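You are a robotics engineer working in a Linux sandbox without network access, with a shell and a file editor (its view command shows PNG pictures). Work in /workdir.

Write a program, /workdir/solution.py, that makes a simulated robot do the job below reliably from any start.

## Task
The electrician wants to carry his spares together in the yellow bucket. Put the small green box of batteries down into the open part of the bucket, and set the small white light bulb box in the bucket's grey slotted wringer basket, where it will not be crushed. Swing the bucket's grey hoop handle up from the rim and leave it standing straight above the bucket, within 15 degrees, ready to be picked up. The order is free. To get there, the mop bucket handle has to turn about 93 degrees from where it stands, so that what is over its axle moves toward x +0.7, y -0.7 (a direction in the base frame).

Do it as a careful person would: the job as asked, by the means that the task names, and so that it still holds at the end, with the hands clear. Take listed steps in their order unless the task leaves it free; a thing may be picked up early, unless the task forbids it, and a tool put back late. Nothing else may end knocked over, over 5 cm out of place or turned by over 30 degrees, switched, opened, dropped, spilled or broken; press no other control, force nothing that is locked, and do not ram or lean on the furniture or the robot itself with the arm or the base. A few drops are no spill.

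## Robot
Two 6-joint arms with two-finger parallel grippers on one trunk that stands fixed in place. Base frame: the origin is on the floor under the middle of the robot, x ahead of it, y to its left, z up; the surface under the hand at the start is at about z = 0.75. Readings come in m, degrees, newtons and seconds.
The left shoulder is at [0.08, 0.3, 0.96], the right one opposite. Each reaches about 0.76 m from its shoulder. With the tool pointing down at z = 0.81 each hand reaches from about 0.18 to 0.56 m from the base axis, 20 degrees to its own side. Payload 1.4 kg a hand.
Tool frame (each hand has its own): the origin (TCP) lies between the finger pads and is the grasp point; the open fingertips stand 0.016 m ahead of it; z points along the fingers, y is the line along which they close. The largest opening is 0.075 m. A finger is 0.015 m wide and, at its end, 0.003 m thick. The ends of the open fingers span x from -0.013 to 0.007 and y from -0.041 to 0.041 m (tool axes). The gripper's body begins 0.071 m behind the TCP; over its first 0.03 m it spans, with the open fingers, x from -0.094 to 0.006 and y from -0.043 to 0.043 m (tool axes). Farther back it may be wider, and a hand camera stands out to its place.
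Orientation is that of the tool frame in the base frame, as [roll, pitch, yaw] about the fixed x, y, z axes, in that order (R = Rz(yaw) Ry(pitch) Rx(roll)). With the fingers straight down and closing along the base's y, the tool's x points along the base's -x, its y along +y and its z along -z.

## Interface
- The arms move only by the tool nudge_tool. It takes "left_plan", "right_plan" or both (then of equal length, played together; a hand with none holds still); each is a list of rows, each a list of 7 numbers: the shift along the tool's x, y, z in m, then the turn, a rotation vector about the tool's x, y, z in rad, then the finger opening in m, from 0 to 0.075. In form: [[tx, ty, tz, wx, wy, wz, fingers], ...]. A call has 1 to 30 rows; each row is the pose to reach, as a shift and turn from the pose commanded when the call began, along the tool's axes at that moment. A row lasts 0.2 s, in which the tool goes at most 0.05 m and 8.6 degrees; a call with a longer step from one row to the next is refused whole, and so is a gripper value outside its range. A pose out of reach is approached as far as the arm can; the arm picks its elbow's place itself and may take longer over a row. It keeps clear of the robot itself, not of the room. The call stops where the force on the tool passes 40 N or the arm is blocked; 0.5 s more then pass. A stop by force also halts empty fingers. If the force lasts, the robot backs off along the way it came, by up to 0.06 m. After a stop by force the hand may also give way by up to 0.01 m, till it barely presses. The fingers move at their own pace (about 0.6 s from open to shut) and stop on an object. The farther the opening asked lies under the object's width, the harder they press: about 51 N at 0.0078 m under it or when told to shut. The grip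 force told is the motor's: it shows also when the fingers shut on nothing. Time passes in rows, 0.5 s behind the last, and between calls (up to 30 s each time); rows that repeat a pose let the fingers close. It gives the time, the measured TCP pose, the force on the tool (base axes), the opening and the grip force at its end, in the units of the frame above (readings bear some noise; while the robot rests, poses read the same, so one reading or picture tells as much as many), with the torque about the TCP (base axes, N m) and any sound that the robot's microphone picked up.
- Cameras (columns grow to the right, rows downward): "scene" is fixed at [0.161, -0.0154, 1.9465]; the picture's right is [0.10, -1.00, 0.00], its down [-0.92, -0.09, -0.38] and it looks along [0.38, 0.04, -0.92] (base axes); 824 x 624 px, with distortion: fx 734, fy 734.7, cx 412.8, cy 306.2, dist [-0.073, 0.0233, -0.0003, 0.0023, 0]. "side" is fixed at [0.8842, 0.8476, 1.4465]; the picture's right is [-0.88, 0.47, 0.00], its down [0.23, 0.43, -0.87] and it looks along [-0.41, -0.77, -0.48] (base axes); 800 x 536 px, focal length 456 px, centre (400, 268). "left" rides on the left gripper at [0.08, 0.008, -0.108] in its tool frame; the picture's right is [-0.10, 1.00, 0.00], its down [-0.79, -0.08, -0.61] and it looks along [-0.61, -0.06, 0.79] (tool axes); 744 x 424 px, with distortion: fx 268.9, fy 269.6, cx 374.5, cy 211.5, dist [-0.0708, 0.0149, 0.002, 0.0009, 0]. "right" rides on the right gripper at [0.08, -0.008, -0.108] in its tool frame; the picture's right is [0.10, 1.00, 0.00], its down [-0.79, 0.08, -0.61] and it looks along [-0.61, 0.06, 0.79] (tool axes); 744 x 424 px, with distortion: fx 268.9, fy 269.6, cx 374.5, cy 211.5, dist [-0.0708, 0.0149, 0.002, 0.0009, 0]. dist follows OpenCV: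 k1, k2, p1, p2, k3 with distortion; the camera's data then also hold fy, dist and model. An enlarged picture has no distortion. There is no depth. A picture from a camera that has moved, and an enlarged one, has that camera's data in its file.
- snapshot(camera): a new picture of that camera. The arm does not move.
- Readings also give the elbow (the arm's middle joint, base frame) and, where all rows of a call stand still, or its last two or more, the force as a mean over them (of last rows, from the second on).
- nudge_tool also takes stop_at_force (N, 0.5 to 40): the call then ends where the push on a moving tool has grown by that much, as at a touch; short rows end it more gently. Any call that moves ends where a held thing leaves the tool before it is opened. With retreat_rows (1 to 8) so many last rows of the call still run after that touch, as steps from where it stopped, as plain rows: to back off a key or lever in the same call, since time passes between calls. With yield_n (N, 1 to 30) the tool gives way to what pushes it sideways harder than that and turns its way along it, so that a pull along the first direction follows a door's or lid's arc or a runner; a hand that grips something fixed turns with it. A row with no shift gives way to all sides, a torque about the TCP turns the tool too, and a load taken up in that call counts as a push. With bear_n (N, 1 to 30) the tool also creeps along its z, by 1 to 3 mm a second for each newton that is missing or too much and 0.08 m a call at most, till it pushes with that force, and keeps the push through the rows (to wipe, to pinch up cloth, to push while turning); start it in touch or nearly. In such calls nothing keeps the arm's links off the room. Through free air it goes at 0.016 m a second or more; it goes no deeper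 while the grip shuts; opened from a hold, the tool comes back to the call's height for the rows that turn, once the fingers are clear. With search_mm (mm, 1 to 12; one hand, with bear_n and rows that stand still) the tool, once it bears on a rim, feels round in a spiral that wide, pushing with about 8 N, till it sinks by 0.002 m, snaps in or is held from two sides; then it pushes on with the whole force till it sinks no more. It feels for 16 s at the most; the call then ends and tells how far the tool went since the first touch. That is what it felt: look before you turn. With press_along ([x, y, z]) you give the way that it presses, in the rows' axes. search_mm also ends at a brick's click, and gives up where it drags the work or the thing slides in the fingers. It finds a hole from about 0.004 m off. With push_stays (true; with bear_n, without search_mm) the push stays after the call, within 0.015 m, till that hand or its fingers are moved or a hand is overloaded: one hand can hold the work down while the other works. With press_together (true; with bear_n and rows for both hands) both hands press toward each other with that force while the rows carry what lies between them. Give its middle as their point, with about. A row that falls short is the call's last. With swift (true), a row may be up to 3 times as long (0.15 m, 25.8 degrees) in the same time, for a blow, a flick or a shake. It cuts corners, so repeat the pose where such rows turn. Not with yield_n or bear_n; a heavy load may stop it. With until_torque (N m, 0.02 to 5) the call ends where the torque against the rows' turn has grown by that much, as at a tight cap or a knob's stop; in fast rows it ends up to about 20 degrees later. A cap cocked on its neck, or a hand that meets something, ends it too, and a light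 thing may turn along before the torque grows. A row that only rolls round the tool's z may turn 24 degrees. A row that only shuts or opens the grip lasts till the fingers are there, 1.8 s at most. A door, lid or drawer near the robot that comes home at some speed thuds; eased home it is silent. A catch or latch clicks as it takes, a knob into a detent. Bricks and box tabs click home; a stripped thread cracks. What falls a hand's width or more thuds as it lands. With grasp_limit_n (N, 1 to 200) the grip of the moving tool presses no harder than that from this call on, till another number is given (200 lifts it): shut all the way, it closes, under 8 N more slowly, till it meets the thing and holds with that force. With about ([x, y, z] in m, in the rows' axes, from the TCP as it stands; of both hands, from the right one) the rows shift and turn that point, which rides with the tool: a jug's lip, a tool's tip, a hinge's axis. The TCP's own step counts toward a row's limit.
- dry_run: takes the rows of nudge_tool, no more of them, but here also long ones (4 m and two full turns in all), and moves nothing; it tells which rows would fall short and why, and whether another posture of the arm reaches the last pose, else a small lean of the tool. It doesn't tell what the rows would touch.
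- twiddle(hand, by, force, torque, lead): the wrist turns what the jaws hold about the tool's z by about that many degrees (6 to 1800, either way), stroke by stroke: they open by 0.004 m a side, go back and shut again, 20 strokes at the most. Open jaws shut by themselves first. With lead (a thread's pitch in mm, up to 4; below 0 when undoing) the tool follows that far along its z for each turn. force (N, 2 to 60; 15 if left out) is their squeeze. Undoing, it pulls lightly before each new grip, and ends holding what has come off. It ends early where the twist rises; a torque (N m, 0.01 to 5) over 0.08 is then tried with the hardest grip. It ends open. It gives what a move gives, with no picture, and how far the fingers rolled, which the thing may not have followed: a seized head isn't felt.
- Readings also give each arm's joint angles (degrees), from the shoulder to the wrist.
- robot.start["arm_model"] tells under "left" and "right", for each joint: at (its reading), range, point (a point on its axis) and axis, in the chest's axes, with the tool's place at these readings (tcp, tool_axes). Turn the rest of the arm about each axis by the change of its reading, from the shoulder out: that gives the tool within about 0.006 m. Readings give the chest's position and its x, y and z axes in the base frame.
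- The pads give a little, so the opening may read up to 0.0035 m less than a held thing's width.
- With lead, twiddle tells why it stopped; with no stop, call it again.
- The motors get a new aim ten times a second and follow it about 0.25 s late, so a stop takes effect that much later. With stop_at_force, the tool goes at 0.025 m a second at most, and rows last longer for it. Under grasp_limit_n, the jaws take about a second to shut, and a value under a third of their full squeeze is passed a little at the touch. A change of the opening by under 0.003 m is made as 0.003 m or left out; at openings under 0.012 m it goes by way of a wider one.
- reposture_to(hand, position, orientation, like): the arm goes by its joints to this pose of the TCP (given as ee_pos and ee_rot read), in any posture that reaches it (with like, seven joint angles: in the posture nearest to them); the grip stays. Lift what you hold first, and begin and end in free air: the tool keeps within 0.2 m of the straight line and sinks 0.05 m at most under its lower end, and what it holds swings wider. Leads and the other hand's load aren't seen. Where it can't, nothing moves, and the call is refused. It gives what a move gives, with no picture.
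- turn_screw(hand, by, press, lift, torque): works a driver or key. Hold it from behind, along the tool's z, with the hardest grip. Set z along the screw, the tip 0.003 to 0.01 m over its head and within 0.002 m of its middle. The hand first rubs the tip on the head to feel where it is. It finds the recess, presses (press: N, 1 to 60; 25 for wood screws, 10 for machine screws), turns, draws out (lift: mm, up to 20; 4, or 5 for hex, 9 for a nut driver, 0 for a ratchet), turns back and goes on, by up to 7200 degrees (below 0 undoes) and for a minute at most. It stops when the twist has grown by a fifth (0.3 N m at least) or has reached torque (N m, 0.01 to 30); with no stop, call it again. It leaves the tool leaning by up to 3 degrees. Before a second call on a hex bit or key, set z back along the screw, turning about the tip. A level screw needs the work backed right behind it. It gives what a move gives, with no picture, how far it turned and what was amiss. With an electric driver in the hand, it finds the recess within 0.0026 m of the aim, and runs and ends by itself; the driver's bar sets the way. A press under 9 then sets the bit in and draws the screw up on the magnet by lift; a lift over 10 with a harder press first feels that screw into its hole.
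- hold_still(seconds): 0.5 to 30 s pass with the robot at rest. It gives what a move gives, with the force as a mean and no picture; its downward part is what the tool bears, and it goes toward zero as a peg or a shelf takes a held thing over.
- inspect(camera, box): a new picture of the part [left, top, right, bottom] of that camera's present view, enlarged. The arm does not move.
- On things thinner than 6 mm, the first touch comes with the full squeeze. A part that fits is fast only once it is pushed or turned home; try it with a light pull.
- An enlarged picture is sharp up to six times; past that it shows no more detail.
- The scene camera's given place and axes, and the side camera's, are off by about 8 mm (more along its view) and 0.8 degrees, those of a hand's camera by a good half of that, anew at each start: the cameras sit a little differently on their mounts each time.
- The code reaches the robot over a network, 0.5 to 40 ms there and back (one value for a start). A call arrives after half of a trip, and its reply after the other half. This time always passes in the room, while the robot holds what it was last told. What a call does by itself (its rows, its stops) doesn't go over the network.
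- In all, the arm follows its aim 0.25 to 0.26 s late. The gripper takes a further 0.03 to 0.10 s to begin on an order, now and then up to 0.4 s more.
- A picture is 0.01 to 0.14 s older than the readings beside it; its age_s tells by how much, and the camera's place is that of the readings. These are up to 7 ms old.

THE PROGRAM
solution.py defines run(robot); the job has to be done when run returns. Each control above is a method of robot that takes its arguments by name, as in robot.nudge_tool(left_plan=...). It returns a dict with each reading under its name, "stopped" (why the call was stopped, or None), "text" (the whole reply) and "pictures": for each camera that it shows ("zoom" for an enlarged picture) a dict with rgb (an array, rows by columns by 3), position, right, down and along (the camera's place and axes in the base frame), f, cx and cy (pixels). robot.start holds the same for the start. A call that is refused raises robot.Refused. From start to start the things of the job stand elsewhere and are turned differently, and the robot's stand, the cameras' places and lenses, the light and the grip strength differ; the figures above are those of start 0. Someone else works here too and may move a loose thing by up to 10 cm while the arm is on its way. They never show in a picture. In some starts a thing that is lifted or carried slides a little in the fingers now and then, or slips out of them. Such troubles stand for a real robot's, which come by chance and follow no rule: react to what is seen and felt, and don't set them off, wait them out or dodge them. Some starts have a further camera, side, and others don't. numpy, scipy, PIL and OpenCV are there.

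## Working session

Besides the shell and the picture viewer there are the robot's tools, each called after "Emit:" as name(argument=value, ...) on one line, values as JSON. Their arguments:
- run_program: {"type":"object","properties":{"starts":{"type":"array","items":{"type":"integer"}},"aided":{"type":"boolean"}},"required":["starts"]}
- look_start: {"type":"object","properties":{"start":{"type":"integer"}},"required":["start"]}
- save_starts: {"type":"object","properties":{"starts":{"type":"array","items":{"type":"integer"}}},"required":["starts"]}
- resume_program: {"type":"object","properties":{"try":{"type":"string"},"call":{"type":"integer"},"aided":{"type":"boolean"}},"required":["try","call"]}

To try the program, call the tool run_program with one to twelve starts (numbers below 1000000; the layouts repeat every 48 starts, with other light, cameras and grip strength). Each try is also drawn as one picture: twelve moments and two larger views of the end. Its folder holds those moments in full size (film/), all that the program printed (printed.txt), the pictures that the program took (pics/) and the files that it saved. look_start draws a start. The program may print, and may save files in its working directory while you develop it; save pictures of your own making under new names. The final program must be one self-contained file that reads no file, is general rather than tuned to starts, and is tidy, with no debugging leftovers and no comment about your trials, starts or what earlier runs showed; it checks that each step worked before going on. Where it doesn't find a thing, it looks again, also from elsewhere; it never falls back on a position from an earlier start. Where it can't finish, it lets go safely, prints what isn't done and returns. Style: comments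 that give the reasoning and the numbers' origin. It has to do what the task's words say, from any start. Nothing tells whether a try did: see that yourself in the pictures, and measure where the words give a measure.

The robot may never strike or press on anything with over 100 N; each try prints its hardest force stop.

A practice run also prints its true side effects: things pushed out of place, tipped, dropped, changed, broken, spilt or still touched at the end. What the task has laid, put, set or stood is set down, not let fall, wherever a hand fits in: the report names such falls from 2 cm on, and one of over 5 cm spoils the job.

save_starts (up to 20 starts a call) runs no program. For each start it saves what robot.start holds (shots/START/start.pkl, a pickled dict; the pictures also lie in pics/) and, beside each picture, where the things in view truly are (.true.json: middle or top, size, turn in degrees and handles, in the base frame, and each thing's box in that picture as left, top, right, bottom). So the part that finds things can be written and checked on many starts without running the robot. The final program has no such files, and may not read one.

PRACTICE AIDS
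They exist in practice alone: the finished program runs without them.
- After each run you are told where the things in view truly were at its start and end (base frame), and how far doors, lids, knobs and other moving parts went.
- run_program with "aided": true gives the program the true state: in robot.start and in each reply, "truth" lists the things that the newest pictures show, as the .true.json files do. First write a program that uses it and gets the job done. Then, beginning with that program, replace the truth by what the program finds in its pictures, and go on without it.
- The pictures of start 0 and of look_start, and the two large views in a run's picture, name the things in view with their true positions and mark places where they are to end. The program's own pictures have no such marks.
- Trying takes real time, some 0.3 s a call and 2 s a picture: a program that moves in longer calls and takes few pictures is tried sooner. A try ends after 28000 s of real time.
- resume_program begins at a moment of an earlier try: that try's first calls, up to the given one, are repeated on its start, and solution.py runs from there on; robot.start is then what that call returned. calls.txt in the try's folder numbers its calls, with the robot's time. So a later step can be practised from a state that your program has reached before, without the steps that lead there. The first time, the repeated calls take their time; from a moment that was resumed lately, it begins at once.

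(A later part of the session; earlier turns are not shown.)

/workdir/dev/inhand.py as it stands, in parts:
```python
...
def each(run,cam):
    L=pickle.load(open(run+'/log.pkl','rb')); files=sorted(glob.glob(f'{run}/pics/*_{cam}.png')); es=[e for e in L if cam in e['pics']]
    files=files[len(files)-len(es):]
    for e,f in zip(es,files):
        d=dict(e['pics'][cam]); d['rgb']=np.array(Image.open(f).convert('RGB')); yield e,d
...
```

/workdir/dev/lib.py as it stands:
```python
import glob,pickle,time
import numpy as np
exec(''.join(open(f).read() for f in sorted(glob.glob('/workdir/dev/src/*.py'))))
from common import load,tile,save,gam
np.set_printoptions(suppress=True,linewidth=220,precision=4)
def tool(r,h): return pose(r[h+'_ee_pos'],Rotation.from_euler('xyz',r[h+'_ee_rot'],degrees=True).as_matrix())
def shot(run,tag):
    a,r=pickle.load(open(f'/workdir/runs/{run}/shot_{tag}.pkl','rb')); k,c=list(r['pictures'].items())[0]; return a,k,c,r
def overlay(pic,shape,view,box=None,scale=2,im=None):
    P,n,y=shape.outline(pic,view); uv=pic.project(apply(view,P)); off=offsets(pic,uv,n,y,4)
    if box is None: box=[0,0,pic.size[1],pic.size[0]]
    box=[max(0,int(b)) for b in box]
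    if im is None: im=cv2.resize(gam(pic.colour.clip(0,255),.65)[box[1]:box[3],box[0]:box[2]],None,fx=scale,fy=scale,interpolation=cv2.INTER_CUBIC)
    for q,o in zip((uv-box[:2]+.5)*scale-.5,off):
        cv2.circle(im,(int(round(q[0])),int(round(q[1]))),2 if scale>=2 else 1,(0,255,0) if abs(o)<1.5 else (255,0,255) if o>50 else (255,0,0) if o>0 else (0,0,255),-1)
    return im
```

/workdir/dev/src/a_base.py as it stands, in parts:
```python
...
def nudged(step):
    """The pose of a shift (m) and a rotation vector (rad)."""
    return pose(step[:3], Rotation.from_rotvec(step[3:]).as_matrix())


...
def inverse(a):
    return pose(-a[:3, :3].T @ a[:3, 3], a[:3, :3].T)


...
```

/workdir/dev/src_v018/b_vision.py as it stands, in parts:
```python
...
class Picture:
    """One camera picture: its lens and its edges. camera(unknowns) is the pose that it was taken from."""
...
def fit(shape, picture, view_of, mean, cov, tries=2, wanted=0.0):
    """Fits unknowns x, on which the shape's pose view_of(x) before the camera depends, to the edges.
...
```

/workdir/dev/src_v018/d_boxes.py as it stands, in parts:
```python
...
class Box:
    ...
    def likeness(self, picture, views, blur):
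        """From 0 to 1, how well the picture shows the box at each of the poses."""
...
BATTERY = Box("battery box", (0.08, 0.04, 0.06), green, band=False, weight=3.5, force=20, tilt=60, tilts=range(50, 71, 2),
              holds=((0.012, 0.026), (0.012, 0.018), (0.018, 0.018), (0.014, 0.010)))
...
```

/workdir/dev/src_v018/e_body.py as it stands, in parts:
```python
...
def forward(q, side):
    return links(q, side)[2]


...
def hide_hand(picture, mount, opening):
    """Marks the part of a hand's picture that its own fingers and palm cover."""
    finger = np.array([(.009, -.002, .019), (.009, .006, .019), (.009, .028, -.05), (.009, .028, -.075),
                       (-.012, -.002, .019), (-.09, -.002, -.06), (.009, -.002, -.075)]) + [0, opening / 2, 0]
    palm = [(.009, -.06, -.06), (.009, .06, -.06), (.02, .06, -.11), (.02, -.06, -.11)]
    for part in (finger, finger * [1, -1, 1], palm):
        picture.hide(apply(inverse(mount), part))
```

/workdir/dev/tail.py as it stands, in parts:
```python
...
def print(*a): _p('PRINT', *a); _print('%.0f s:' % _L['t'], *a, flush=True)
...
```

```bash
cd /workdir/dev; export OMP_NUM_THREADS=1; sed -n '/^def fit/,$p' src/b_vision.py; cat > ih2.py <<'EOF'
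from inhand import *
for s in (55,76,58,81,86,82,89,66,74,70,51):
    k=0
    for e,d in each(f'../runs/018_start{s}','left'):
        a=e['arms']['left']
        if not a['box']: continue
        k+=1
        if k>3: break
        P=Picture(d); hide_hand(P,a['mount'],a['width']); m,b=a['mount'],a['load']
        T=forward(a['read']+e['mean'][:6],1); tr=[x for x in e['reply'].get('truth',[]) if x['name']=='battery box']
        tilt=lambda l:np.degrees(np.arccos(abs((T@l)[2,2])))
        out='%d true %s bel %.0f like %.2f'%(s,tr and tr[0]['tilt'],tilt(b),BATTERY.likeness(P,(inverse(m)@b)[None],2.)[0])
        for sp in (0.035,0.12):
            sh,step,_=fit(BATTERY,P,lambda x:inverse(m)@nudged(x)@b,np.zeros(6),np.diag([.005,.001,.005,.015,sp,.015])**2,3)
            l=nudged(step)@b; out+=' | sh %.2f like %.2f tilt %.0f d %.0f %.0f'%(sh,BATTERY.likeness(P,(inverse(m)@l)[None],2.)[0],tilt(l),step[0]*1e3,step[2]*1e3)
        print(out,flush=True)
EOF
timeout 200 python ih2.py
```

```text
def fit(shape, picture, view_of, mean, cov, tries=2, wanted=0.0):
    """Fits unknowns x, on which the shape's pose view_of(x) before the camera depends, to the edges.

    mean and cov are what is known of x beforehand. Returns the share of the outline that
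    then lies within 1.5 pixels of an edge, and the new mean and cov. The best of so many
    tries counts, and up to six more are made while its share is less than wanted.
    """
    rng = np.random.default_rng(0)
    start = derivative(view_of, mean)
    spread = start @ cov @ start.T
    prior = np.linalg.inv(cov)
    best = 0.0, mean, cov
    for made in range(tries + 6):
        if made >= tries and best[0] >= wanted:
            break
        step = search(shape, picture, view_of(mean), spread, rng)
        x = mean + cov @ start.T @ np.linalg.solve(spread + 1e-10 * np.eye(6), step)
        for k, reach in enumerate((8, 8, 6, 4, 4, 3, 3, 3)):
            view = view_of(x)
            if k % 2 == 0:
                points, normal, yellow = shape.outline(picture, view)
                slope = derivative(view_of, x)
            if len(points) < 20:
                break
            uv = picture.project(apply(view, points))
            off = offsets(picture, uv, normal, yellow, reach)
            jac = np.stack([((picture.project(apply(view @ nudged(1e-5 * e), points)) - uv) * normal).sum(1)
                            for e in np.eye(6)], 1) @ slope / 1e-5
            # Neighbouring points err together: count the outline as 60 measures of reach / 4 pixels.
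            weight = 60 / max(len(off), 60) / (reach / 4) ** 2 / (1 + (2.5 * off / reach) ** 2) ** 2 * (off < 99)
            information = jac.T @ (jac * weight[:, None]) + prior
            x = x + np.linalg.solve(information, jac.T @ (weight * off) - prior @ (x - mean))
        else:
            share = np.mean(np.abs(off) < 1.5)
            if share > best[0]:
                best = share, x, np.linalg.inv(information)
    return best

55 true 43 bel 42 like 0.41 | sh 0.00 like 0.41 tilt 42 d 0 0 | sh 0.79 like 0.51 tilt 51 d -0 2
55 true 48 bel 47 like 0.34 | sh 0.00 like 0.34 tilt 47 d 0 0 | sh 0.95 like 0.57 tilt 41 d -6 6
55 true 55 bel 54 like 0.35 | sh 1.00 like 0.59 tilt 56 d -0 -5 | sh 1.00 like 0.58 tilt 56 d -0 -6
76 true 39 bel 40 like 0.45 | sh 0.00 like 0.45 tilt 40 d 0 0 | sh 0.79 like 0.52 tilt 49 d -2 7
76 true 44 bel 44 like 0.38 | sh 0.00 like 0.38 tilt 44 d 0 0 | sh 0.00 like 0.38 tilt 44 d 0 0
76 true 54 bel 51 like 0.44 | sh 0.00 like 0.44 tilt 51 d 0 0 | sh 0.00 like 0.44 tilt 51 d 0 0
58 true 41 bel 39 like 0.42 | sh 0.00 like 0.42 tilt 39 d 0 0 | sh 0.00 like 0.42 tilt 39 d 0 0
58 true 47 bel 44 like 0.36 | sh 0.00 like 0.36 tilt 44 d 0 0 | sh 0.00 like 0.36 tilt 44 d 0 0
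58 true 53 bel 51 like 0.37 | sh 0.00 like 0.37 tilt 51 d 0 0 | sh 0.00 like 0.37 tilt 51 d 0 0
81 true 37 bel 37 like 0.33 | sh 0.00 like 0.33 tilt 37 d 0 0 | sh 0.77 like 0.43 tilt 45 d -2 4
81 true 43 bel 43 like 0.29 | sh 0.00 like 0.29 tilt 43 d 0 0 | sh 0.52 like 0.40 tilt 51 d -5 6
81 true 47 bel 47 like 0.31 | sh 0.00 like 0.31 tilt 47 d 0 0 | sh 1.00 like 0.56 tilt 50 d -2 -1
86 true 49 bel 38 like 0.35 | sh 0.00 like 0.35 tilt 38 d 0 0 | sh 1.00 like 0.57 tilt 50 d 3 1
86 true 58 bel 44 like 0.36 | sh 0.00 like 0.36 tilt 44 d 0 0 | sh 1.00 like 0.56 tilt 59 d 3 0
86 true 65 bel 51 like 0.39 | sh 0.00 like 0.39 tilt 51 d 0 0 | sh 0.62 like 0.45 tilt 54 d -5 10
82 true 38 bel 38 like 0.48 | sh 0.00 like 0.48 tilt 38 d 0 0 | sh 0.00 like 0.48 tilt 38 d 0 0
82 true 41 bel 41 like 0.47 | sh 0.00 like 0.47 tilt 41 d 0 0 | sh 0.00 like 0.47 tilt 41 d 0 0
82 true 49 bel 48 like 0.47 | sh 0.00 like 0.47 tilt 48 d 0 0 | sh 0.00 like 0.47 tilt 48 d 0 0
89 true 41 bel 39 like 0.37 | sh 0.00 like 0.37 tilt 39 d 0 0 | sh 0.00 like 0.37 tilt 39 d 0 0
89 true 44 bel 42 like 0.33 | sh 0.00 like 0.33 tilt 42 d 0 0 | sh 0.00 like 0.33 tilt 42 d 0 0
89 true 51 bel 49 like 0.35 | sh 0.00 like 0.35 tilt 49 d 0 0 | sh 0.00 like 0.35 tilt 49 d 0 0
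66 true 40 bel 38 like 0.43 | sh 0.00 like 0.43 tilt 38 d 0 0 | sh 0.00 like 0.43 tilt 38 d 0 0
66 true 45 bel 42 like 0.37 | sh 0.00 like 0.37 tilt 42 d 0 0 | sh 0.00 like 0.37 tilt 42 d 0 0
66 true 51 bel 49 like 0.38 | sh 0.00 like 0.38 tilt 49 d 0 0 | sh 0.00 like 0.38 tilt 49 d 0 0
74 true 40 bel 38 like 0.35 | sh 0.00 like 0.35 tilt 38 d 0 0 | sh 0.76 like 0.49 tilt 47 d -2 8
74 true 45 bel 43 like 0.31 | sh 0.00 like 0.31 tilt 43 d 0 0 | sh 0.00 like 0.31 tilt 43 d 0 0
74 true 51 bel 49 like 0.33 | sh 0.00 like 0.33 tilt 49 d 0 0 | sh 0.00 like 0.33 tilt 49 d 0 0
70 true 38 bel 38 like 0.42 | sh 0.00 like 0.42 tilt 38 d 0 0 | sh 0.00 like 0.42 tilt 38 d 0 0
70 true 42 bel 42 like 0.36 | sh 0.00 like 0.36 tilt 42 d 0 0 | sh 0.00 like 0.36 tilt 42 d 0 0
70 true 49 bel 48 like 0.37 | sh 0.00 like 0.37 tilt 48 d 0 0 | sh 0.00 like 0.37 tilt 48 d 0 0
51 true 39 bel 39 like 0.43 | sh 0.00 like 0.43 tilt 39 d 0 0 | sh 0.77 like 0.53 tilt 50 d -1 7
51 true 44 bel 44 like 0.40 | sh 0.00 like 0.40 tilt 44 d 0 0 | sh 0.00 like 0.40 tilt 44 d 0 0
51 true 51 bel 51 like 0.44 | sh 0.00 like 0.44 tilt 51 d 0 0 | sh 0.00 like 0.44 tilt 51 d 0 0
```

```bash
cd /workdir/dev; export OMP_NUM_THREADS=1; grep -h "real time" ../runs/01[78]_start*/printed.txt; ls -l --time-style=full-iso ../runs/018_start*/trace.txt | awk '{print $7,$9}'; timeout 100 python dry.py "[11]"
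```

```text
165 s: real time 484 s, cpu 19 s
277 s: real time 789 s, cpu 50 s
133 s: real time 376 s, cpu 12 s
99 s: real time 307 s, cpu 14 s
89 s: real time 278 s, cpu 10 s
187 s: real time 543 s, cpu 21 s
275 s: real time 1733 s, cpu 42 s
298 s: real time 1752 s, cpu 44 s
303 s: real time 1671 s, cpu 49 s
275 s: real time 1032 s, cpu 52 s
274 s: real time 1731 s, cpu 44 s
266 s: real time 1586 s, cpu 50 s
326 s: real time 1860 s, cpu 52 s
299 s: real time 1676 s, cpu 47 s
254 s: real time 1507 s, cpu 41 s
314 s: real time 1857 s, cpu 50 s
304 s: real time 1828 s, cpu 49 s
273 s: real time 1634 s, cpu 49 s
00:07:34.631972146 ../runs/018_start51/trace.txt
00:11:23.875980524 ../runs/018_start55/trace.txt
00:10:36.839978805 ../runs/018_start58/trace.txt
23:59:59.839955523 ../runs/018_start59/trace.txt
00:09:01.451975319 ../runs/018_start66/trace.txt
00:05:10.043966861 ../runs/018_start70/trace.txt
00:11:45.519981315 ../runs/018_start74/trace.txt
00:06:04.911968866 ../runs/018_start76/trace.txt
00:03:16.671962717 ../runs/018_start81/trace.txt
00:11:44.931981294 ../runs/018_start82/trace.txt
00:10:41.011978958 ../runs/018_start86/trace.txt
00:09:32.495976454 ../runs/018_start89/trace.txt
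11 ['clr 22 uv -67 1 lean 2', 'push 77 aside 17', 'twist', 'swing', 'clr 7 uv 58 34 lean 16 ld 11 28', 'swing', 'OK'] t 222 calls 95 pics 40 {'find_bucket:flask': 10, 'handle:table': -3, 'lower:bucket': 4}
```

Emit:
run_program(starts=[103,106,107,116,124,132], aided=true)

```text
start 103: the program ran to its end; ended at 374 s after 177 calls; force stops 1, the hardest at 40 N; side effects: bulb box was let fall 4 cm into its place; picture: runs/019_start103/film.png
truly, at the start (base frame, m): battery box middle [0.784, 0.415, 0.78], turned -102.0 degrees; mop bucket middle [0.613, 0.012, 0.895], turned -135.0 degrees; bulb box middle [0.349, -0.116, 0.8], turned 45.0 degrees; mop bucket top [0.567, -0.034, 0.907], turned -135.0 degrees; mop bucket handle middle [0.547, 0.077, 0.991], turned to 93.0 degrees (shut 93.0, open -93.0); checked napkin middle [0.384, -0.4, 0.75], its own corners [[0.437, -0.533, 0.751], [0.517, -0.352, 0.751], [0.335, -0.272, 0.751], [0.256, -0.453, 0.751]], 100% lying open; tea flask middle [0.544, -0.209, 0.862], turned 53.0 degrees; flask cap middle [0.544, -0.209, 0.966], turned 53.0 degrees; mug middle [0.656, -0.46, 0.796], turned 83.0 degrees
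truly, at the end (base frame, m): 
truly, parts that move: mop bucket handle turns from 93 (shut) to -93 (open) degrees: 93 at the start, 93 to 93 on the way, 93 at the end
50 s: Trouble with setting the bulb box in the basket: the right hand lost its hold.
92 s: Trouble with setting the bulb box in the basket: the hand is held up 0.072 m over the floor.
123 s: Trouble with setting the bulb box in the basket: the hand is held up 0.053 m over the floor.
158 s: Trouble with setting the bulb box in the basket: the hand is held up 0.056 m over the floor.
166 s: Not done: setting the bulb box in the basket.
374 s: real time 1832 s, cpu 64 s

start 106: the program ran to its end; ended at 298 s after 142 calls; force stops 0; side effects: none; picture: runs/019_start106/film.png
truly, at the start (base frame, m): battery box middle [0.792, 0.392, 0.78], turned -81.0 degrees; mop bucket middle [0.577, -0.024, 0.895], turned -135.0 degrees; bulb box middle [0.314, -0.151, 0.8], turned 45.0 degrees; mop bucket top [0.531, -0.07, 0.907], turned -135.0 degrees; mop bucket handle middle [0.512, 0.042, 0.991], turned to 93.0 degrees (shut 93.0, open -93.0); checked napkin middle [0.349, -0.435, 0.75], its own corners [[0.402, -0.568, 0.751], [0.481, -0.388, 0.751], [0.3, -0.307, 0.751], [0.221, -0.488, 0.751]], 100% lying open; tea flask middle [0.509, -0.244, 0.862], turned 53.0 degrees; flask cap middle [0.509, -0.244, 0.966], turned 53.0 degrees; mug middle [0.62, -0.496, 0.796], turned 83.0 degrees
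truly, at the end (base frame, m): battery box middle [0.572, 0.04, 0.794], turned -30.0 degrees; mop bucket middle [0.564, -0.021, 0.895], turned -135.0 degrees; bulb box middle [0.518, -0.066, 0.957], turned 29.0 degrees; mop bucket handle middle [0.563, -0.02, 1.089], turned to 0.7 degrees (shut 93.0, open -93.0); flask cap middle [0.509, -0.244, 0.966], turned 53.0 degrees; tea flask middle [0.509, -0.244, 0.862], turned 53.0 degrees; checked napkin middle [0.349, -0.435, 0.75], its own corners [[0.402, -0.568, 0.751], [0.481, -0.388, 0.751], [0.3, -0.307, 0.751], [0.221, -0.488, 0.751]], 100% lying open; mug middle [0.62, -0.496, 0.796], turned 83.0 degrees
truly, parts that move: mop bucket handle turns from 93 (shut) to -93 (open) degrees: 93 at the start, 0.7 to 93 on the way, 0.7 at the end
298 s: Done: both boxes are in the bucket and its hoop stands upright.
298 s: real time 1486 s, cpu 49 s

start 107: the program ran to its end; ended at 260 s after 112 calls; force stops 0; side effects: none; picture: runs/019_start107/film.png
truly, at the start (base frame, m): battery box middle [0.795, 0.288, 0.78], turned 76.0 degrees; mop bucket middle [0.613, -0.059, 0.895], turned -135.0 degrees; bulb box middle [0.349, -0.186, 0.8], turned 45.0 degrees; mop bucket top [0.567, -0.105, 0.907], turned -135.0 degrees; mop bucket handle middle [0.547, 0.006, 0.991], turned to 93.0 degrees (shut 93.0, open -93.0); tea flask middle [0.544, -0.279, 0.862], turned 53.0 degrees; flask cap middle [0.544, -0.279, 0.966], turned 53.0 degrees; checked napkin middle [0.384, -0.47, 0.75], its own corners [[0.437, -0.604, 0.751], [0.517, -0.423, 0.751], [0.335, -0.342, 0.751], [0.256, -0.523, 0.751]], 100% lying open; mug middle [0.656, -0.531, 0.796], turned 83.0 degrees; seeded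 roll middle [0.755, -0.068, 0.775]
truly, at the end (base frame, m): battery box middle [0.816, 0.336, 0.78], turned 47.0 degrees; mop bucket middle [0.613, -0.059, 0.895], turned -135.0 degrees; bulb box middle [0.569, -0.103, 0.957], turned 22.0 degrees; mop bucket handle middle [0.609, -0.055, 1.089], turned to 3.3 degrees (shut 93.0, open -93.0); flask cap middle [0.544, -0.279, 0.966], turned 53.0 degrees; tea flask middle [0.544, -0.279, 0.862], turned 53.0 degrees; checked napkin middle [0.384, -0.47, 0.75], its own corners [[0.437, -0.604, 0.751], [0.517, -0.423, 0.751], [0.335, -0.342, 0.751], [0.256, -0.523, 0.751]], 100% lying open; mug middle [0.656, -0.531, 0.796], turned 83.0 degrees
truly, parts that move: mop bucket handle turns from 93 (shut) to -93 (open) degrees: 93 at the start, 3.3 to 93 on the way, 3.3 at the end
169 s: Trouble with putting the battery box in the bucket: the battery box is out of reach.
181 s: Trouble with putting the battery box in the bucket: the battery box is out of reach.
194 s: Trouble with putting the battery box in the bucket: the battery box is out of reach.
206 s: Trouble with putting the battery box in the bucket: the battery box is out of reach.
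218 s: Trouble with putting the battery box in the bucket: the battery box is out of reach.
218 s: Not done: putting the battery box in the bucket.
260 s: real time 805 s, cpu 58 s

start 116: the program ran to its end; ended at 396 s after 198 calls; force stops 0; side effects: none; picture: runs/019_start116/film.png
truly, at the start (base frame, m): battery box middle [0.767, 0.409, 0.78], turned -72.0 degrees; mop bucket middle [0.613, 0.012, 0.895], turned -135.0 degrees; bulb box middle [0.349, -0.116, 0.8], turned 45.0 degrees; mop bucket top [0.567, -0.034, 0.907], turned -135.0 degrees; mop bucket handle middle [0.547, 0.077, 0.991], turned to 93.0 degrees (shut 93.0, open -93.0); checked napkin middle [0.384, -0.4, 0.75], its own corners [[0.437, -0.533, 0.751], [0.517, -0.352, 0.751], [0.335, -0.272, 0.751], [0.256, -0.453, 0.751]], 100% lying open; tea flask middle [0.544, -0.209, 0.862], turned 53.0 degrees; flask cap middle [0.544, -0.209, 0.966], turned 53.0 degrees; mug middle [0.656, -0.46, 0.796], turned 83.0 degrees
truly, at the end (base frame, m): battery box middle [0.642, 0.098, 0.794], turned -43.0 degrees; mop bucket middle [0.591, 0.013, 0.895], turned -137.0 degrees; bulb box middle [0.547, -0.028, 0.957], turned 27.0 degrees; mop bucket handle middle [0.591, 0.013, 1.089], turned to 0.0 degrees (shut 93.0, open -93.0); flask cap middle [0.544, -0.209, 0.966], turned 53.0 degrees; checked napkin middle [0.384, -0.4, 0.75], its own corners [[0.437, -0.533, 0.751], [0.517, -0.352, 0.751], [0.335, -0.272, 0.751], [0.256, -0.453, 0.751]], 100% lying open; tea flask middle [0.544, -0.209, 0.862], turned 53.0 degrees; mug middle [0.656, -0.46, 0.796], turned 83.0 degrees
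truly, parts that move: mop bucket handle turns from 93 (shut) to -93 (open) degrees: 93 at the start, 0 to 93 on the way, 0 at the end
178 s: Trouble with putting the battery box in the bucket: the left hand lost its hold.
202 s: Trouble with putting the battery box in the bucket: the left hand lost its hold.
232 s: Trouble with putting the battery box in the bucket: the left hand lost its hold.
256 s: Trouble with putting the battery box in the bucket: the left hand lost its hold.
320 s: Trouble with turning the bucket back: the bucket is not where it was.
396 s: Done: both boxes are in the bucket and its hoop stands upright.
396 s: real time 1845 s, cpu 61 s

start 124: the program ran to its end; ended at 405 s after 211 calls; force stops 0; side effects: battery box on the floor; picture: runs/019_start124/film.png
truly, at the start (base frame, m): battery box middle [0.776, 0.404, 0.78], turned -98.0 degrees; mop bucket middle [0.577, -0.024, 0.895], turned -135.0 degrees; bulb box middle [0.314, -0.151, 0.8], turned 45.0 degrees; mop bucket top [0.531, -0.07, 0.907], turned -135.0 degrees; mop bucket handle middle [0.512, 0.042, 0.991], turned to 93.0 degrees (shut 93.0, open -93.0); checked napkin middle [0.349, -0.435, 0.75], its own corners [[0.402, -0.568, 0.751], [0.481, -0.388, 0.751], [0.3, -0.307, 0.751], [0.221, -0.488, 0.751]], 100% lying open; tea flask middle [0.509, -0.244, 0.862], turned 53.0 degrees; flask cap middle [0.509, -0.244, 0.966], turned 53.0 degrees; mug middle [0.62, -0.496, 0.796], turned 83.0 degrees
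truly, at the end (base frame, m): battery box middle [0.874, 0.328, 0.02], turned -179.0 degrees; mop bucket middle [0.562, -0.016, 0.895], turned -136.0 degrees; bulb box middle [0.521, -0.062, 0.957], turned 27.0 degrees; mop bucket handle middle [0.562, -0.016, 1.089], turned to 0.2 degrees (shut 93.0, open -93.0); flask cap middle [0.509, -0.244, 0.966], turned 53.0 degrees; tea flask middle [0.509, -0.244, 0.862], turned 53.0 degrees; checked napkin middle [0.349, -0.435, 0.75], its own corners [[0.402, -0.568, 0.751], [0.481, -0.388, 0.751], [0.3, -0.307, 0.751], [0.221, -0.488, 0.751]], 100% lying open; mug middle [0.62, -0.496, 0.796], turned 83.0 degrees
truly, parts that move: mop bucket handle turns from 93 (shut) to -93 (open) degrees: 93 at the start, 0.2 to 93 on the way, 0.2 at the end
190 s: Trouble with putting the battery box in the bucket: the left hand lost its hold.
236 s: Trouble with putting the battery box in the bucket: the battery box is not to be seen on the table.
248 s: Trouble with putting the battery box in the bucket: the battery box is out of reach.
305 s: Trouble with putting the battery box in the bucket: the battery box is not to be seen on the table.
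332 s: Trouble with putting the battery box in the bucket: the battery box is out of reach.
332 s: Not done: putting the battery box in the bucket.
405 s: real time 1766 s, cpu 66 s

start 132: the program ran to its end; ended at 303 s after 148 calls; force stops 0; side effects: none; picture: runs/019_start132/film.png
truly, at the start (base frame, m): battery box middle [0.79, 0.388, 0.78], turned -106.0 degrees; mop bucket middle [0.577, -0.024, 0.895], turned -135.0 degrees; bulb box middle [0.314, -0.151, 0.8], turned 45.0 degrees; mop bucket top [0.531, -0.07, 0.907], turned -135.0 degrees; mop bucket handle middle [0.512, 0.042, 0.991], turned to 93.0 degrees (shut 93.0, open -93.0); checked napkin middle [0.349, -0.435, 0.75], its own corners [[0.402, -0.568, 0.751], [0.481, -0.388, 0.751], [0.3, -0.307, 0.751], [0.221, -0.488, 0.751]], 100% lying open; tea flask middle [0.509, -0.244, 0.862], turned 53.0 degrees; flask cap middle [0.509, -0.244, 0.966], turned 53.0 degrees; mug middle [0.62, -0.496, 0.796], turned 83.0 degrees
truly, at the end (base frame, m): battery box middle [0.567, 0.043, 0.794], turned 135.0 degrees; mop bucket middle [0.565, -0.016, 0.895], turned -135.0 degrees; bulb box middle [0.518, -0.058, 0.957], turned 24.0 degrees; mop bucket handle middle [0.564, -0.015, 1.089], turned to 1.0 degrees (shut 93.0, open -93.0); flask cap middle [0.509, -0.244, 0.966], turned 53.0 degrees; tea flask middle [0.509, -0.244, 0.862], turned 53.0 degrees; checked napkin middle [0.349, -0.435, 0.75], its own corners [[0.402, -0.568, 0.751], [0.481, -0.388, 0.751], [0.3, -0.307, 0.751], [0.221, -0.488, 0.751]], 100% lying open; mug middle [0.62, -0.496, 0.796], turned 83.0 degrees
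truly, parts that move: mop bucket handle turns from 93 (shut) to -93 (open) degrees: 93 at the start, 1 to 93 on the way, 1 at the end
170 s: Trouble with putting the battery box in the bucket: the left hand lost its hold.
303 s: Done: both boxes are in the bucket and its hoop stands upright.
303 s: real time 1497 s, cpu 52 s
```

```bash
cd /workdir; for r in 103 106 107 116 124 132; do echo == $r; grep -E "^.{12} *(push|twist|lift) |close_up|PRINT|grip " runs/019_start$r/trace.txt | awk '/stow_battery/{p=1} 1' | sed -E 's/believed.*true/true/' | cut -c1-190 | awk '$1>70' | head -34; done
```

```text
== 103
  73.3 #36       grip (10, np.float64(0.042), np.float64(0.055)) True w 0.0504
  92.3 #44   PRINT Trouble with setting the bulb box in the basket: the hand is held up 0.072 m over the floor.
 122.6 #56   PRINT Trouble with setting the bulb box in the basket: the hand is held up 0.053 m over the floor.
 157.8 #69   PRINT Trouble with setting the bulb box in the basket: the hand is held up 0.056 m over the floor.
 166.1 #73   PRINT Not done: setting the bulb box in the basket.
 176.0 #79     close_up [0.7907 0.4152 0.7802] yaw 77.7 up [0.01 0.01 1.  ] like 0.68 true None
 178.8 #81      close_up [0.771  0.3515 0.7809] yaw 86.3 up [-0.    0.01  1.  ] like 0.62 true None
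 182.2 #83     close_up [0.7654 0.3514 0.7808] yaw 77.3 up [ 0.01 -0.01  1.  ] like 0.63 true None
 186.1 #85      close_up [0.7621 0.3496 0.783 ] yaw 77.5 up [0.01 0.01 1.  ] like 0.56 true None
 191.2 #87      twist R 0.704 askew 73 tool [0.7531 0.3334 0.803 ] az 38 tilt 64
 196.0 #89       grip (12.0, np.float64(0.032), 0.06999999999999999) True w 0.0424
 205.3 #94     close_up [0.7828 0.3429 0.7798] yaw 3.5 up [0. 0. 1.] like 0.77 true None
 218.8 #100    grip (200, 0.007, 0.022) True w 0.0146
 245.2 #115    close_up [0.7819 0.3336 0.7776] yaw 4.9 up [ 0.01 -0.01  1.  ] like 0.75 true None
 247.3 #117     close_up [0.7818 0.3325 0.7791] yaw 4.3 up [ 0.02 -0.01  1.  ] like 0.79 true None
 250.7 #119     lift R 0.723 askew 2 tool [0.7539 0.3304 0.7831] az 4 tilt 58
 256.9 #121      grip (20, np.float64(0.032), np.float64(0.045)) True w 0.0400
 294.4 #138    close_up [0.5022 0.0562 0.7966] yaw -24.8 up [1.   0.01 0.  ] like 0.58 true None
 311.3 #146    grip (200, 0.007, 0.022) True w 0.0143
 348.6 #168     grip (15, 0.003, 0.02) True w 0.0078
 374.5 #177 PRINT real time 1832 s, cpu 64 s
== 106
  80.7 #38     close_up [ 0.5339 -0.0715  0.958 ] yaw 28.1 up [0. 0. 1.] like 0.57 true ([0.531, -0.068, 0.957], 28.0, 0)
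  92.1 #44     close_up [0.8026 0.3898 0.783 ] yaw 97.9 up [0.   0.01 1.  ] like 0.70 true ([0.792, 0.392, 0.78], -81.0, 0)
  95.4 #46      close_up [0.8019 0.3907 0.7822] yaw 97.6 up [0.01 0.01 1.  ] like 0.73 true ([0.792, 0.392, 0.78], -81.0, 0)
  97.8 #47      push R 0.747 askew -89 tool [0.7586 0.4127 0.7961] az -17 tilt 64
 115.1 #53     close_up [0.8052 0.3479 0.7842] yaw 133.6 up [ 0.   -0.01  1.  ] like 0.74 true ([0.797, 0.348, 0.78], -47.0, 0)
 118.9 #55      close_up [0.807  0.347  0.7833] yaw 133.1 up [ 0.01 -0.01  1.  ] like 0.75 true ([0.797, 0.348, 0.78], -47.0, 0)
 121.0 #56      twist R 0.748 askew -51 tool [0.7817 0.3656 0.8093] az -17 tilt 68
 127.2 #58       grip (12.0, np.float64(0.032), 0.06999999999999999) True w 0.0448
 136.6 #63     close_up [0.7902 0.3422 0.7818] yaw -2.4 up [0.01 0.01 1.  ] like 0.76 true ([0.781, 0.341, 0.78], -3.0, 0)
 148.7 #69     grip (200, 0.007, 0.022) True w 0.0137
 173.7 #84     close_up [0.7889 0.3408 0.7802] yaw -3.6 up [0. 0. 1.] like 0.79 true ([0.781, 0.341, 0.78], -3.0, 0)
 175.8 #86      close_up [0.7891 0.3432 0.7809] yaw -2.5 up [0.01 0.   1.  ] like 0.83 true ([0.781, 0.341, 0.78], -3.0, 0)
 177.5 #87      lift R 0.730 askew -6 tool [0.7612 0.3443 0.7849] az 0 tilt 60
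 183.6 #89       grip (20, np.float64(0.032), np.float64(0.045)) True w 0.0410
 220.4 #105    close_up [0.492  0.0224 0.7959] yaw -123.1 up [-1.   -0.   -0.01] like 0.62 true ([0.489, 0.024, 0.794], 14.0, 90)
 237.8 #113    grip (200, 0.007, 0.022) True w 0.0141
 273.0 #133     grip (15, 0.003, 0.02) True w 0.0080
 298.4 #142 PRINT Done: both boxes are in the bucket and its hoop stands upright.
 298.4 #142 PRINT real time 1486 s, cpu 49 s
== 107
  80.5 #38     close_up [ 0.5777 -0.107   0.9589] yaw 21.0 up [0.01 0.   1.  ] like 0.61 true ([0.569, -0.103, 0.957], 22.0, 0)
  92.3 #44     close_up [0.8126 0.2767 0.7795] yaw 74.2 up [0.   0.01 1.  ] like 0.66 true ([0.795, 0.288, 0.78], 76.0, 0)
  96.0 #46      close_up [0.8169 0.2788 0.781 ] yaw 76.5 up [-0.    0.02  1.  ] like 0.70 true ([0.795, 0.288, 0.78], 76.0, 0)
 100.3 #48      push R 0.757 askew 78 tool [0.7687 0.259  0.7954] az 17 tilt 62
 117.0 #55     close_up [0.8293 0.3005 0.7781] yaw 62.4 up [ 0.01 -0.    1.  ] like 0.55 true ([0.802, 0.311, 0.78], 62.0, 0)
 121.2 #57      close_up [0.8209 0.3003 0.7797] yaw 61.0 up [-0.01  0.01  1.  ] like 0.66 true ([0.802, 0.311, 0.78], 62.0, 0)
 123.9 #58      push R 0.761 askew 61 tool [0.7692 0.2941 0.7887] az 1 tilt 60
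 135.9 #64     close_up [0.8262 0.3131 0.78  ] yaw 52.4 up [ 0.01 -0.    1.  ] like 0.65 true ([0.808, 0.325, 0.78], 53.0, 0)
 138.4 #66      close_up [0.8231 0.3167 0.7808] yaw 51.4 up [0.   0.01 1.  ] like 0.65 true ([0.808, 0.325, 0.78], 53.0, 0)
 142.2 #67      push R 0.763 askew 50 tool [0.7613 0.3148 0.7899] az 6 tilt 60
 152.4 #72     close_up [0.8299 0.3184 0.7801] yaw 48.1 up [ 0.01 -0.    1.  ] like 0.67 true ([0.812, 0.331, 0.78], 49.0, 0)
 155.0 #74      close_up [0.8276 0.3223 0.7803] yaw 47.5 up [0.01 0.01 1.  ] like 0.64 true ([0.812, 0.331, 0.78], 49.0, 0)
 158.7 #75      push R 0.768 askew 46 tool [0.7626 0.3227 0.7948] az 8 tilt 62
 169.2 #80     close_up [0.8463 0.3237 0.7968] yaw 45.4 up [ 0.02 -0.02  1.  ] like 0.66 true ([0.816, 0.336, 0.78], 47.0, 0)
 169.2 #80   PRINT Trouble with putting the battery box in the bucket: the battery box is out of reach.
 181.0 #84     close_up [0.8355 0.3244 0.7789] yaw 45.7 up [0.   0.01 1.  ] like 0.70 true ([0.816, 0.336, 0.78], 47.0, 0)
 181.0 #84   PRINT Trouble with putting the battery box in the bucket: the battery box is out of reach.
 193.8 #88     close_up [0.8342 0.3238 0.779 ] yaw 45.5 up [0.01 0.   1.  ] like 0.72 true ([0.816, 0.336, 0.78], 47.0, 0)
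 193.8 #88   PRINT Trouble with putting the battery box in the bucket: the battery box is out of reach.
 205.9 #92     close_up [0.8342 0.3262 0.7791] yaw 45.7 up [ 0.01 -0.    1.  ] like 0.72 true ([0.816, 0.336, 0.78], 47.0, 0)
 205.9 #92   PRINT Trouble with putting the battery box in the bucket: the battery box is out of reach.
 218.0 #96     close_up [0.8344 0.3259 0.779 ] yaw 45.5 up [ 0.01 -0.    1.  ] like 0.69 true ([0.816, 0.336, 0.78], 47.0, 0)
 218.0 #96   PRINT Trouble with putting the battery box in the bucket: the battery box is out of reach.
 218.0 #96   PRINT Not done: putting the battery box in the bucket.
 234.0 #103     grip (15, 0.003, 0.02) True w 0.0079
 260.0 #112 PRINT real time 805 s, cpu 58 s
== 116
  72.3 #38     close_up [ 0.5659 -0.0372  0.9589] yaw 28.7 up [ 0.01 -0.01  1.  ] like 0.53 true ([0.568, -0.032, 0.957], 29.0, 0)
  83.8 #44     close_up [0.7681 0.4037 0.7807] yaw 106.1 up [-0.   -0.02  1.  ] like 0.68 true ([0.767, 0.409, 0.78], -72.0, 0)
  87.8 #46      close_up [0.7708 0.4051 0.7794] yaw 107.2 up [ 0.01 -0.02  1.  ] like 0.72 true ([0.767, 0.409, 0.78], -72.0, 0)
  90.0 #47      push R 0.718 askew -81 tool [0.7214 0.4217 0.7885] az -13 tilt 60
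 106.4 #53     close_up [0.7858 0.3634 0.7802] yaw 137.0 up [ 0.   -0.01  1.  ] like 0.73 true ([0.783, 0.366, 0.78], -43.0, 0)
 110.2 #55      close_up [0.7862 0.3612 0.78  ] yaw 136.9 up [-0.01 -0.02  1.  ] like 0.76 true ([0.783, 0.366, 0.78], -43.0, 0)
 112.1 #56      twist R 0.729 askew -48 tool [0.7658 0.3757 0.792 ] az -16 tilt 62
 118.4 #58       grip (12.0, np.float64(0.032), 0.06999999999999999) True w 0.0411
 126.5 #63     close_up [0.7768 0.3644 0.7806] yaw 6.0 up [0.01 0.01 1.  ] like 0.74 true ([0.773, 0.367, 0.78], 5.0, 0)
 138.4 #69     grip (200, 0.007, 0.022) True w 0.0137
 163.0 #84     close_up [0.7756 0.3641 0.778 ] yaw 6.0 up [0.01 0.01 1.  ] like 0.82 true ([0.773, 0.367, 0.78], 5.0, 0)
 165.1 #86      close_up [0.7752 0.3642 0.7797] yaw 8.0 up [0.01 0.01 1.  ] like 0.81 true ([0.773, 0.367, 0.78], 5.0, 0)
 166.7 #87      lift R 0.718 askew 3 tool [0.7475 0.3603 0.7837] az 8 tilt 58
 172.8 #89       grip (20, np.float64(0.032), np.float64(0.045)) True w 0.0400
 177.7 #91   PRINT Trouble with putting the battery box in the bucket: the left hand lost its hold.
 189.3 #97     close_up [0.7487 0.2945 0.7702] yaw 3.1 up [0.03 1.   0.02] like 0.67 true ([0.748, 0.298, 0.773], 3.0, 87)
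 192.7 #99      close_up [0.7492 0.2931 0.7742] yaw 3.1 up [0.05 1.   0.04] like 0.69 true ([0.748, 0.298, 0.773], 3.0, 87)
 194.5 #100     lift R 0.689 askew 4 tool [0.7212 0.2918 0.7762] az 0 tilt 56
 198.9 #102      grip (20, np.float64(0.052), np.float64(0.065)) True w 0.0612
 201.7 #103  PRINT Trouble with putting the battery box in the bucket: the left hand lost its hold.
 214.0 #109    close_up [0.7359 0.2897 0.7709] yaw 6.2 up [0.04 1.   0.03] like 0.69 true ([0.734, 0.292, 0.773], 6.0, 87)
 216.0 #111     close_up [0.7467 0.3425 0.769 ] yaw 13.0 up [ 0.    1.   -0.01] like 0.67 true ([0.745, 0.343, 0.77], 6.0, 90)
 219.2 #113    close_up [0.7484 0.3424 0.7692] yaw 6.2 up [ 0.  1. -0.] like 0.74 true ([0.745, 0.343, 0.77], 6.0, 90)
 222.3 #115     close_up [0.7475 0.3424 0.7688] yaw 6.4 up [ 0.    1.   -0.01] like 0.76 true ([0.745, 0.343, 0.77], 6.0, 90)
 224.1 #116     lift R 0.689 askew 3 tool [0.7197 0.3395 0.7708] az 3 tilt 54
 228.6 #118      grip (20, np.float64(0.052), np.float64(0.065)) True w 0.0602
 231.8 #119  PRINT Trouble with putting the battery box in the bucket: the left hand lost its hold.
 244.4 #125    close_up [0.7398 0.341  0.7667] yaw -2.4 up [-0.    1.   -0.01] like 0.79 true ([0.738, 0.345, 0.77], -3.0, 90)
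 246.6 #127     close_up [0.74   0.3436 0.7689] yaw -1.7 up [ 0.    1.   -0.01] like 0.72 true ([0.738, 0.345, 0.77], -3.0, 90)
 248.3 #128     lift R 0.681 askew -5 tool [0.712  0.3442 0.7709] az 1 tilt 54
 252.6 #130      grip (20, np.float64(0.052), np.float64(0.065)) True w 0.0614
 256.0 #131  PRINT Trouble with putting the battery box in the bucket: the left hand lost its hold.
 268.2 #137    close_up [0.7357 0.3455 0.7673] yaw 0.5 up [ 0.    1.   -0.01] like 0.77 true ([0.733, 0.349, 0.77], 0.0, 90)
 270.2 #139     close_up [0.7353 0.3481 0.7688] yaw 1.3 up [ 0.    1.   -0.01] like 0.77 true ([0.733, 0.349, 0.77], 0.0, 90)
== 124
  80.4 #38     close_up [ 0.5348 -0.0745  0.958 ] yaw 25.7 up [0.01 0.   1.  ] like 0.58 true ([0.536, -0.068, 0.957], 26.0, 0)
  91.6 #44     close_up [0.7905 0.3923 0.7798] yaw 81.8 up [0.01 0.01 1.  ] like 0.67 true ([0.776, 0.404, 0.78], -98.0, 0)
  94.4 #46      close_up [0.7854 0.3917 0.7819] yaw 81.0 up [0.01 0.01 1.  ] like 0.74 true ([0.776, 0.404, 0.78], -98.0, 0)
  96.6 #47      push R 0.731 askew 74 tool [0.739  0.3682 0.791 ] az 21 tilt 60
 111.8 #53     close_up [0.7909 0.4194 0.7824] yaw 65.3 up [0.01 0.01 1.  ] like 0.66 true ([0.778, 0.432, 0.78], -117.0, 0)
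 114.8 #55      close_up [0.7869 0.4187 0.7833] yaw 61.8 up [0.01 0.01 1.  ] like 0.73 true ([0.778, 0.432, 0.78], -117.0, 0)
 118.7 #57      twist R 0.737 askew 52 tool [0.7736 0.4024 0.8033] az 29 tilt 66
 125.4 #59       grip (12.0, np.float64(0.032), 0.06999999999999999) True w 0.0407
 133.9 #64     close_up [0.7809 0.3974 0.7813] yaw 8.6 up [ 0.01 -0.01  1.  ] like 0.82 true ([0.771, 0.407, 0.78], -170.0, 0)
 150.3 #72     grip (200, 0.007, 0.022) True w 0.0137
 174.9 #87     close_up [0.7814 0.3968 0.7795] yaw 9.2 up [0.01 0.   1.  ] like 0.85 true ([0.771, 0.407, 0.78], -170.0, 0)
 177.0 #89      close_up [0.7823 0.3949 0.7797] yaw 8.4 up [0.01 0.01 1.  ] like 0.82 true ([0.771, 0.407, 0.78], -170.0, 0)
 178.7 #90      lift R 0.729 askew 1 tool [0.7546 0.3909 0.7837] az 8 tilt 58
 184.9 #92       grip (20, np.float64(0.032), np.float64(0.045)) True w 0.0400
 189.5 #94   PRINT Trouble with putting the battery box in the bucket: the left hand lost its hold.
 201.0 #100    close_up None like -1.00 true ([0.874, 0.328, 0.02], -179.0, 90)
 236.0 #123  PRINT Trouble with putting the battery box in the bucket: the battery box is not to be seen on the table.
 248.1 #131    close_up [ 0.52   -0.2558  0.7786] yaw 88.0 up [-0. -0.  1.] like 0.44 true ([0.874, 0.328, 0.02], -179.0, 90)
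 248.1 #131  PRINT Trouble with putting the battery box in the bucket: the battery box is out of reach.
 267.0 #135    close_up None like -1.00 true ([0.874, 0.328, 0.02], -179.0, 90)
 305.1 #158  PRINT Trouble with putting the battery box in the bucket: the battery box is not to be seen on the table.
 332.1 #177    close_up [ 0.521  -0.2564  0.7783] yaw 86.4 up [ 0. -0.  1.] like 0.43 true ([0.874, 0.328, 0.02], -179.0, 90)
 332.1 #177  PRINT Trouble with putting the battery box in the bucket: the battery box is out of reach.
 332.1 #177  PRINT Not done: putting the battery box in the bucket.
 347.6 #183    grip (200, 0.007, 0.022) True w 0.0133
 381.2 #202     grip (15, 0.003, 0.02) True w 0.0078
 405.2 #211 PRINT real time 1766 s, cpu 66 s
== 132
  83.4 #40     close_up [ 0.5406 -0.0684  0.9597] yaw 25.4 up [ 0. -0.  1.] like 0.61 true ([0.531, -0.066, 0.957], 24.0, 0)
  94.7 #46     close_up [0.7944 0.3905 0.7816] yaw 75.6 up [0.   0.01 1.  ] like 0.68 true ([0.79, 0.388, 0.78], -106.0, 0)
  97.7 #48      close_up [0.7913 0.3913 0.7823] yaw 75.8 up [-0.01  0.    1.  ] like 0.68 true ([0.79, 0.388, 0.78], -106.0, 0)
 100.8 #49      twist R 0.737 askew 69 tool [0.7763 0.371  0.8083] az 31 tilt 68
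 106.7 #51       grip (12.0, np.float64(0.032), 0.06999999999999999) True w 0.0448
 116.4 #56     close_up [0.7888 0.3784 0.7805] yaw 23.0 up [0.01 0.01 1.  ] like 0.75 true ([0.786, 0.372, 0.78], -158.0, 0)
 133.3 #64     grip (200, 0.007, 0.022) True w 0.0141
 158.0 #79     close_up [0.7874 0.3836 0.7798] yaw 23.3 up [0.01 0.01 1.  ] like 0.74 true ([0.786, 0.372, 0.78], -158.0, 0)
 160.1 #81      close_up [0.7879 0.3793 0.7818] yaw 21.6 up [0.01 0.01 1.  ] like 0.79 true ([0.786, 0.372, 0.78], -158.0, 0)
 161.8 #82      lift R 0.732 askew 15 tool [0.7619 0.3692 0.7858] az 19 tilt 60
 167.9 #84       grip (20, np.float64(0.032), np.float64(0.045)) True w 0.0407
 170.1 #85   PRINT Trouble with putting the battery box in the bucket: the left hand lost its hold.
 182.1 #91     close_up [0.7826 0.3771 0.7795] yaw 18.3 up [0.01 0.   1.  ] like 0.75 true ([0.78, 0.368, 0.78], -163.0, 0)
 184.3 #93      close_up [0.7818 0.3749 0.7819] yaw 17.5 up [0.02 0.   1.  ] like 0.79 true ([0.78, 0.368, 0.78], -163.0, 0)
 186.0 #94      lift R 0.726 askew 12 tool [0.7551 0.3667 0.7859] az 14 tilt 60
 191.5 #96       grip (20, np.float64(0.032), np.float64(0.045)) True w 0.0403
 227.6 #112    close_up [0.4889 0.0272 0.7955] yaw -130.6 up [-1.    0.   -0.01] like 0.63 true ([0.488, 0.023, 0.794], 168.0, 90)
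 244.8 #120    grip (200, 0.007, 0.022) True w 0.0144
 279.3 #140     grip (15, 0.003, 0.02) True w 0.0080
 303.3 #148 PRINT Done: both boxes are in the bucket and its hoop stands upright.
 303.3 #148 PRINT real time 1497 s, cpu 52 s
```

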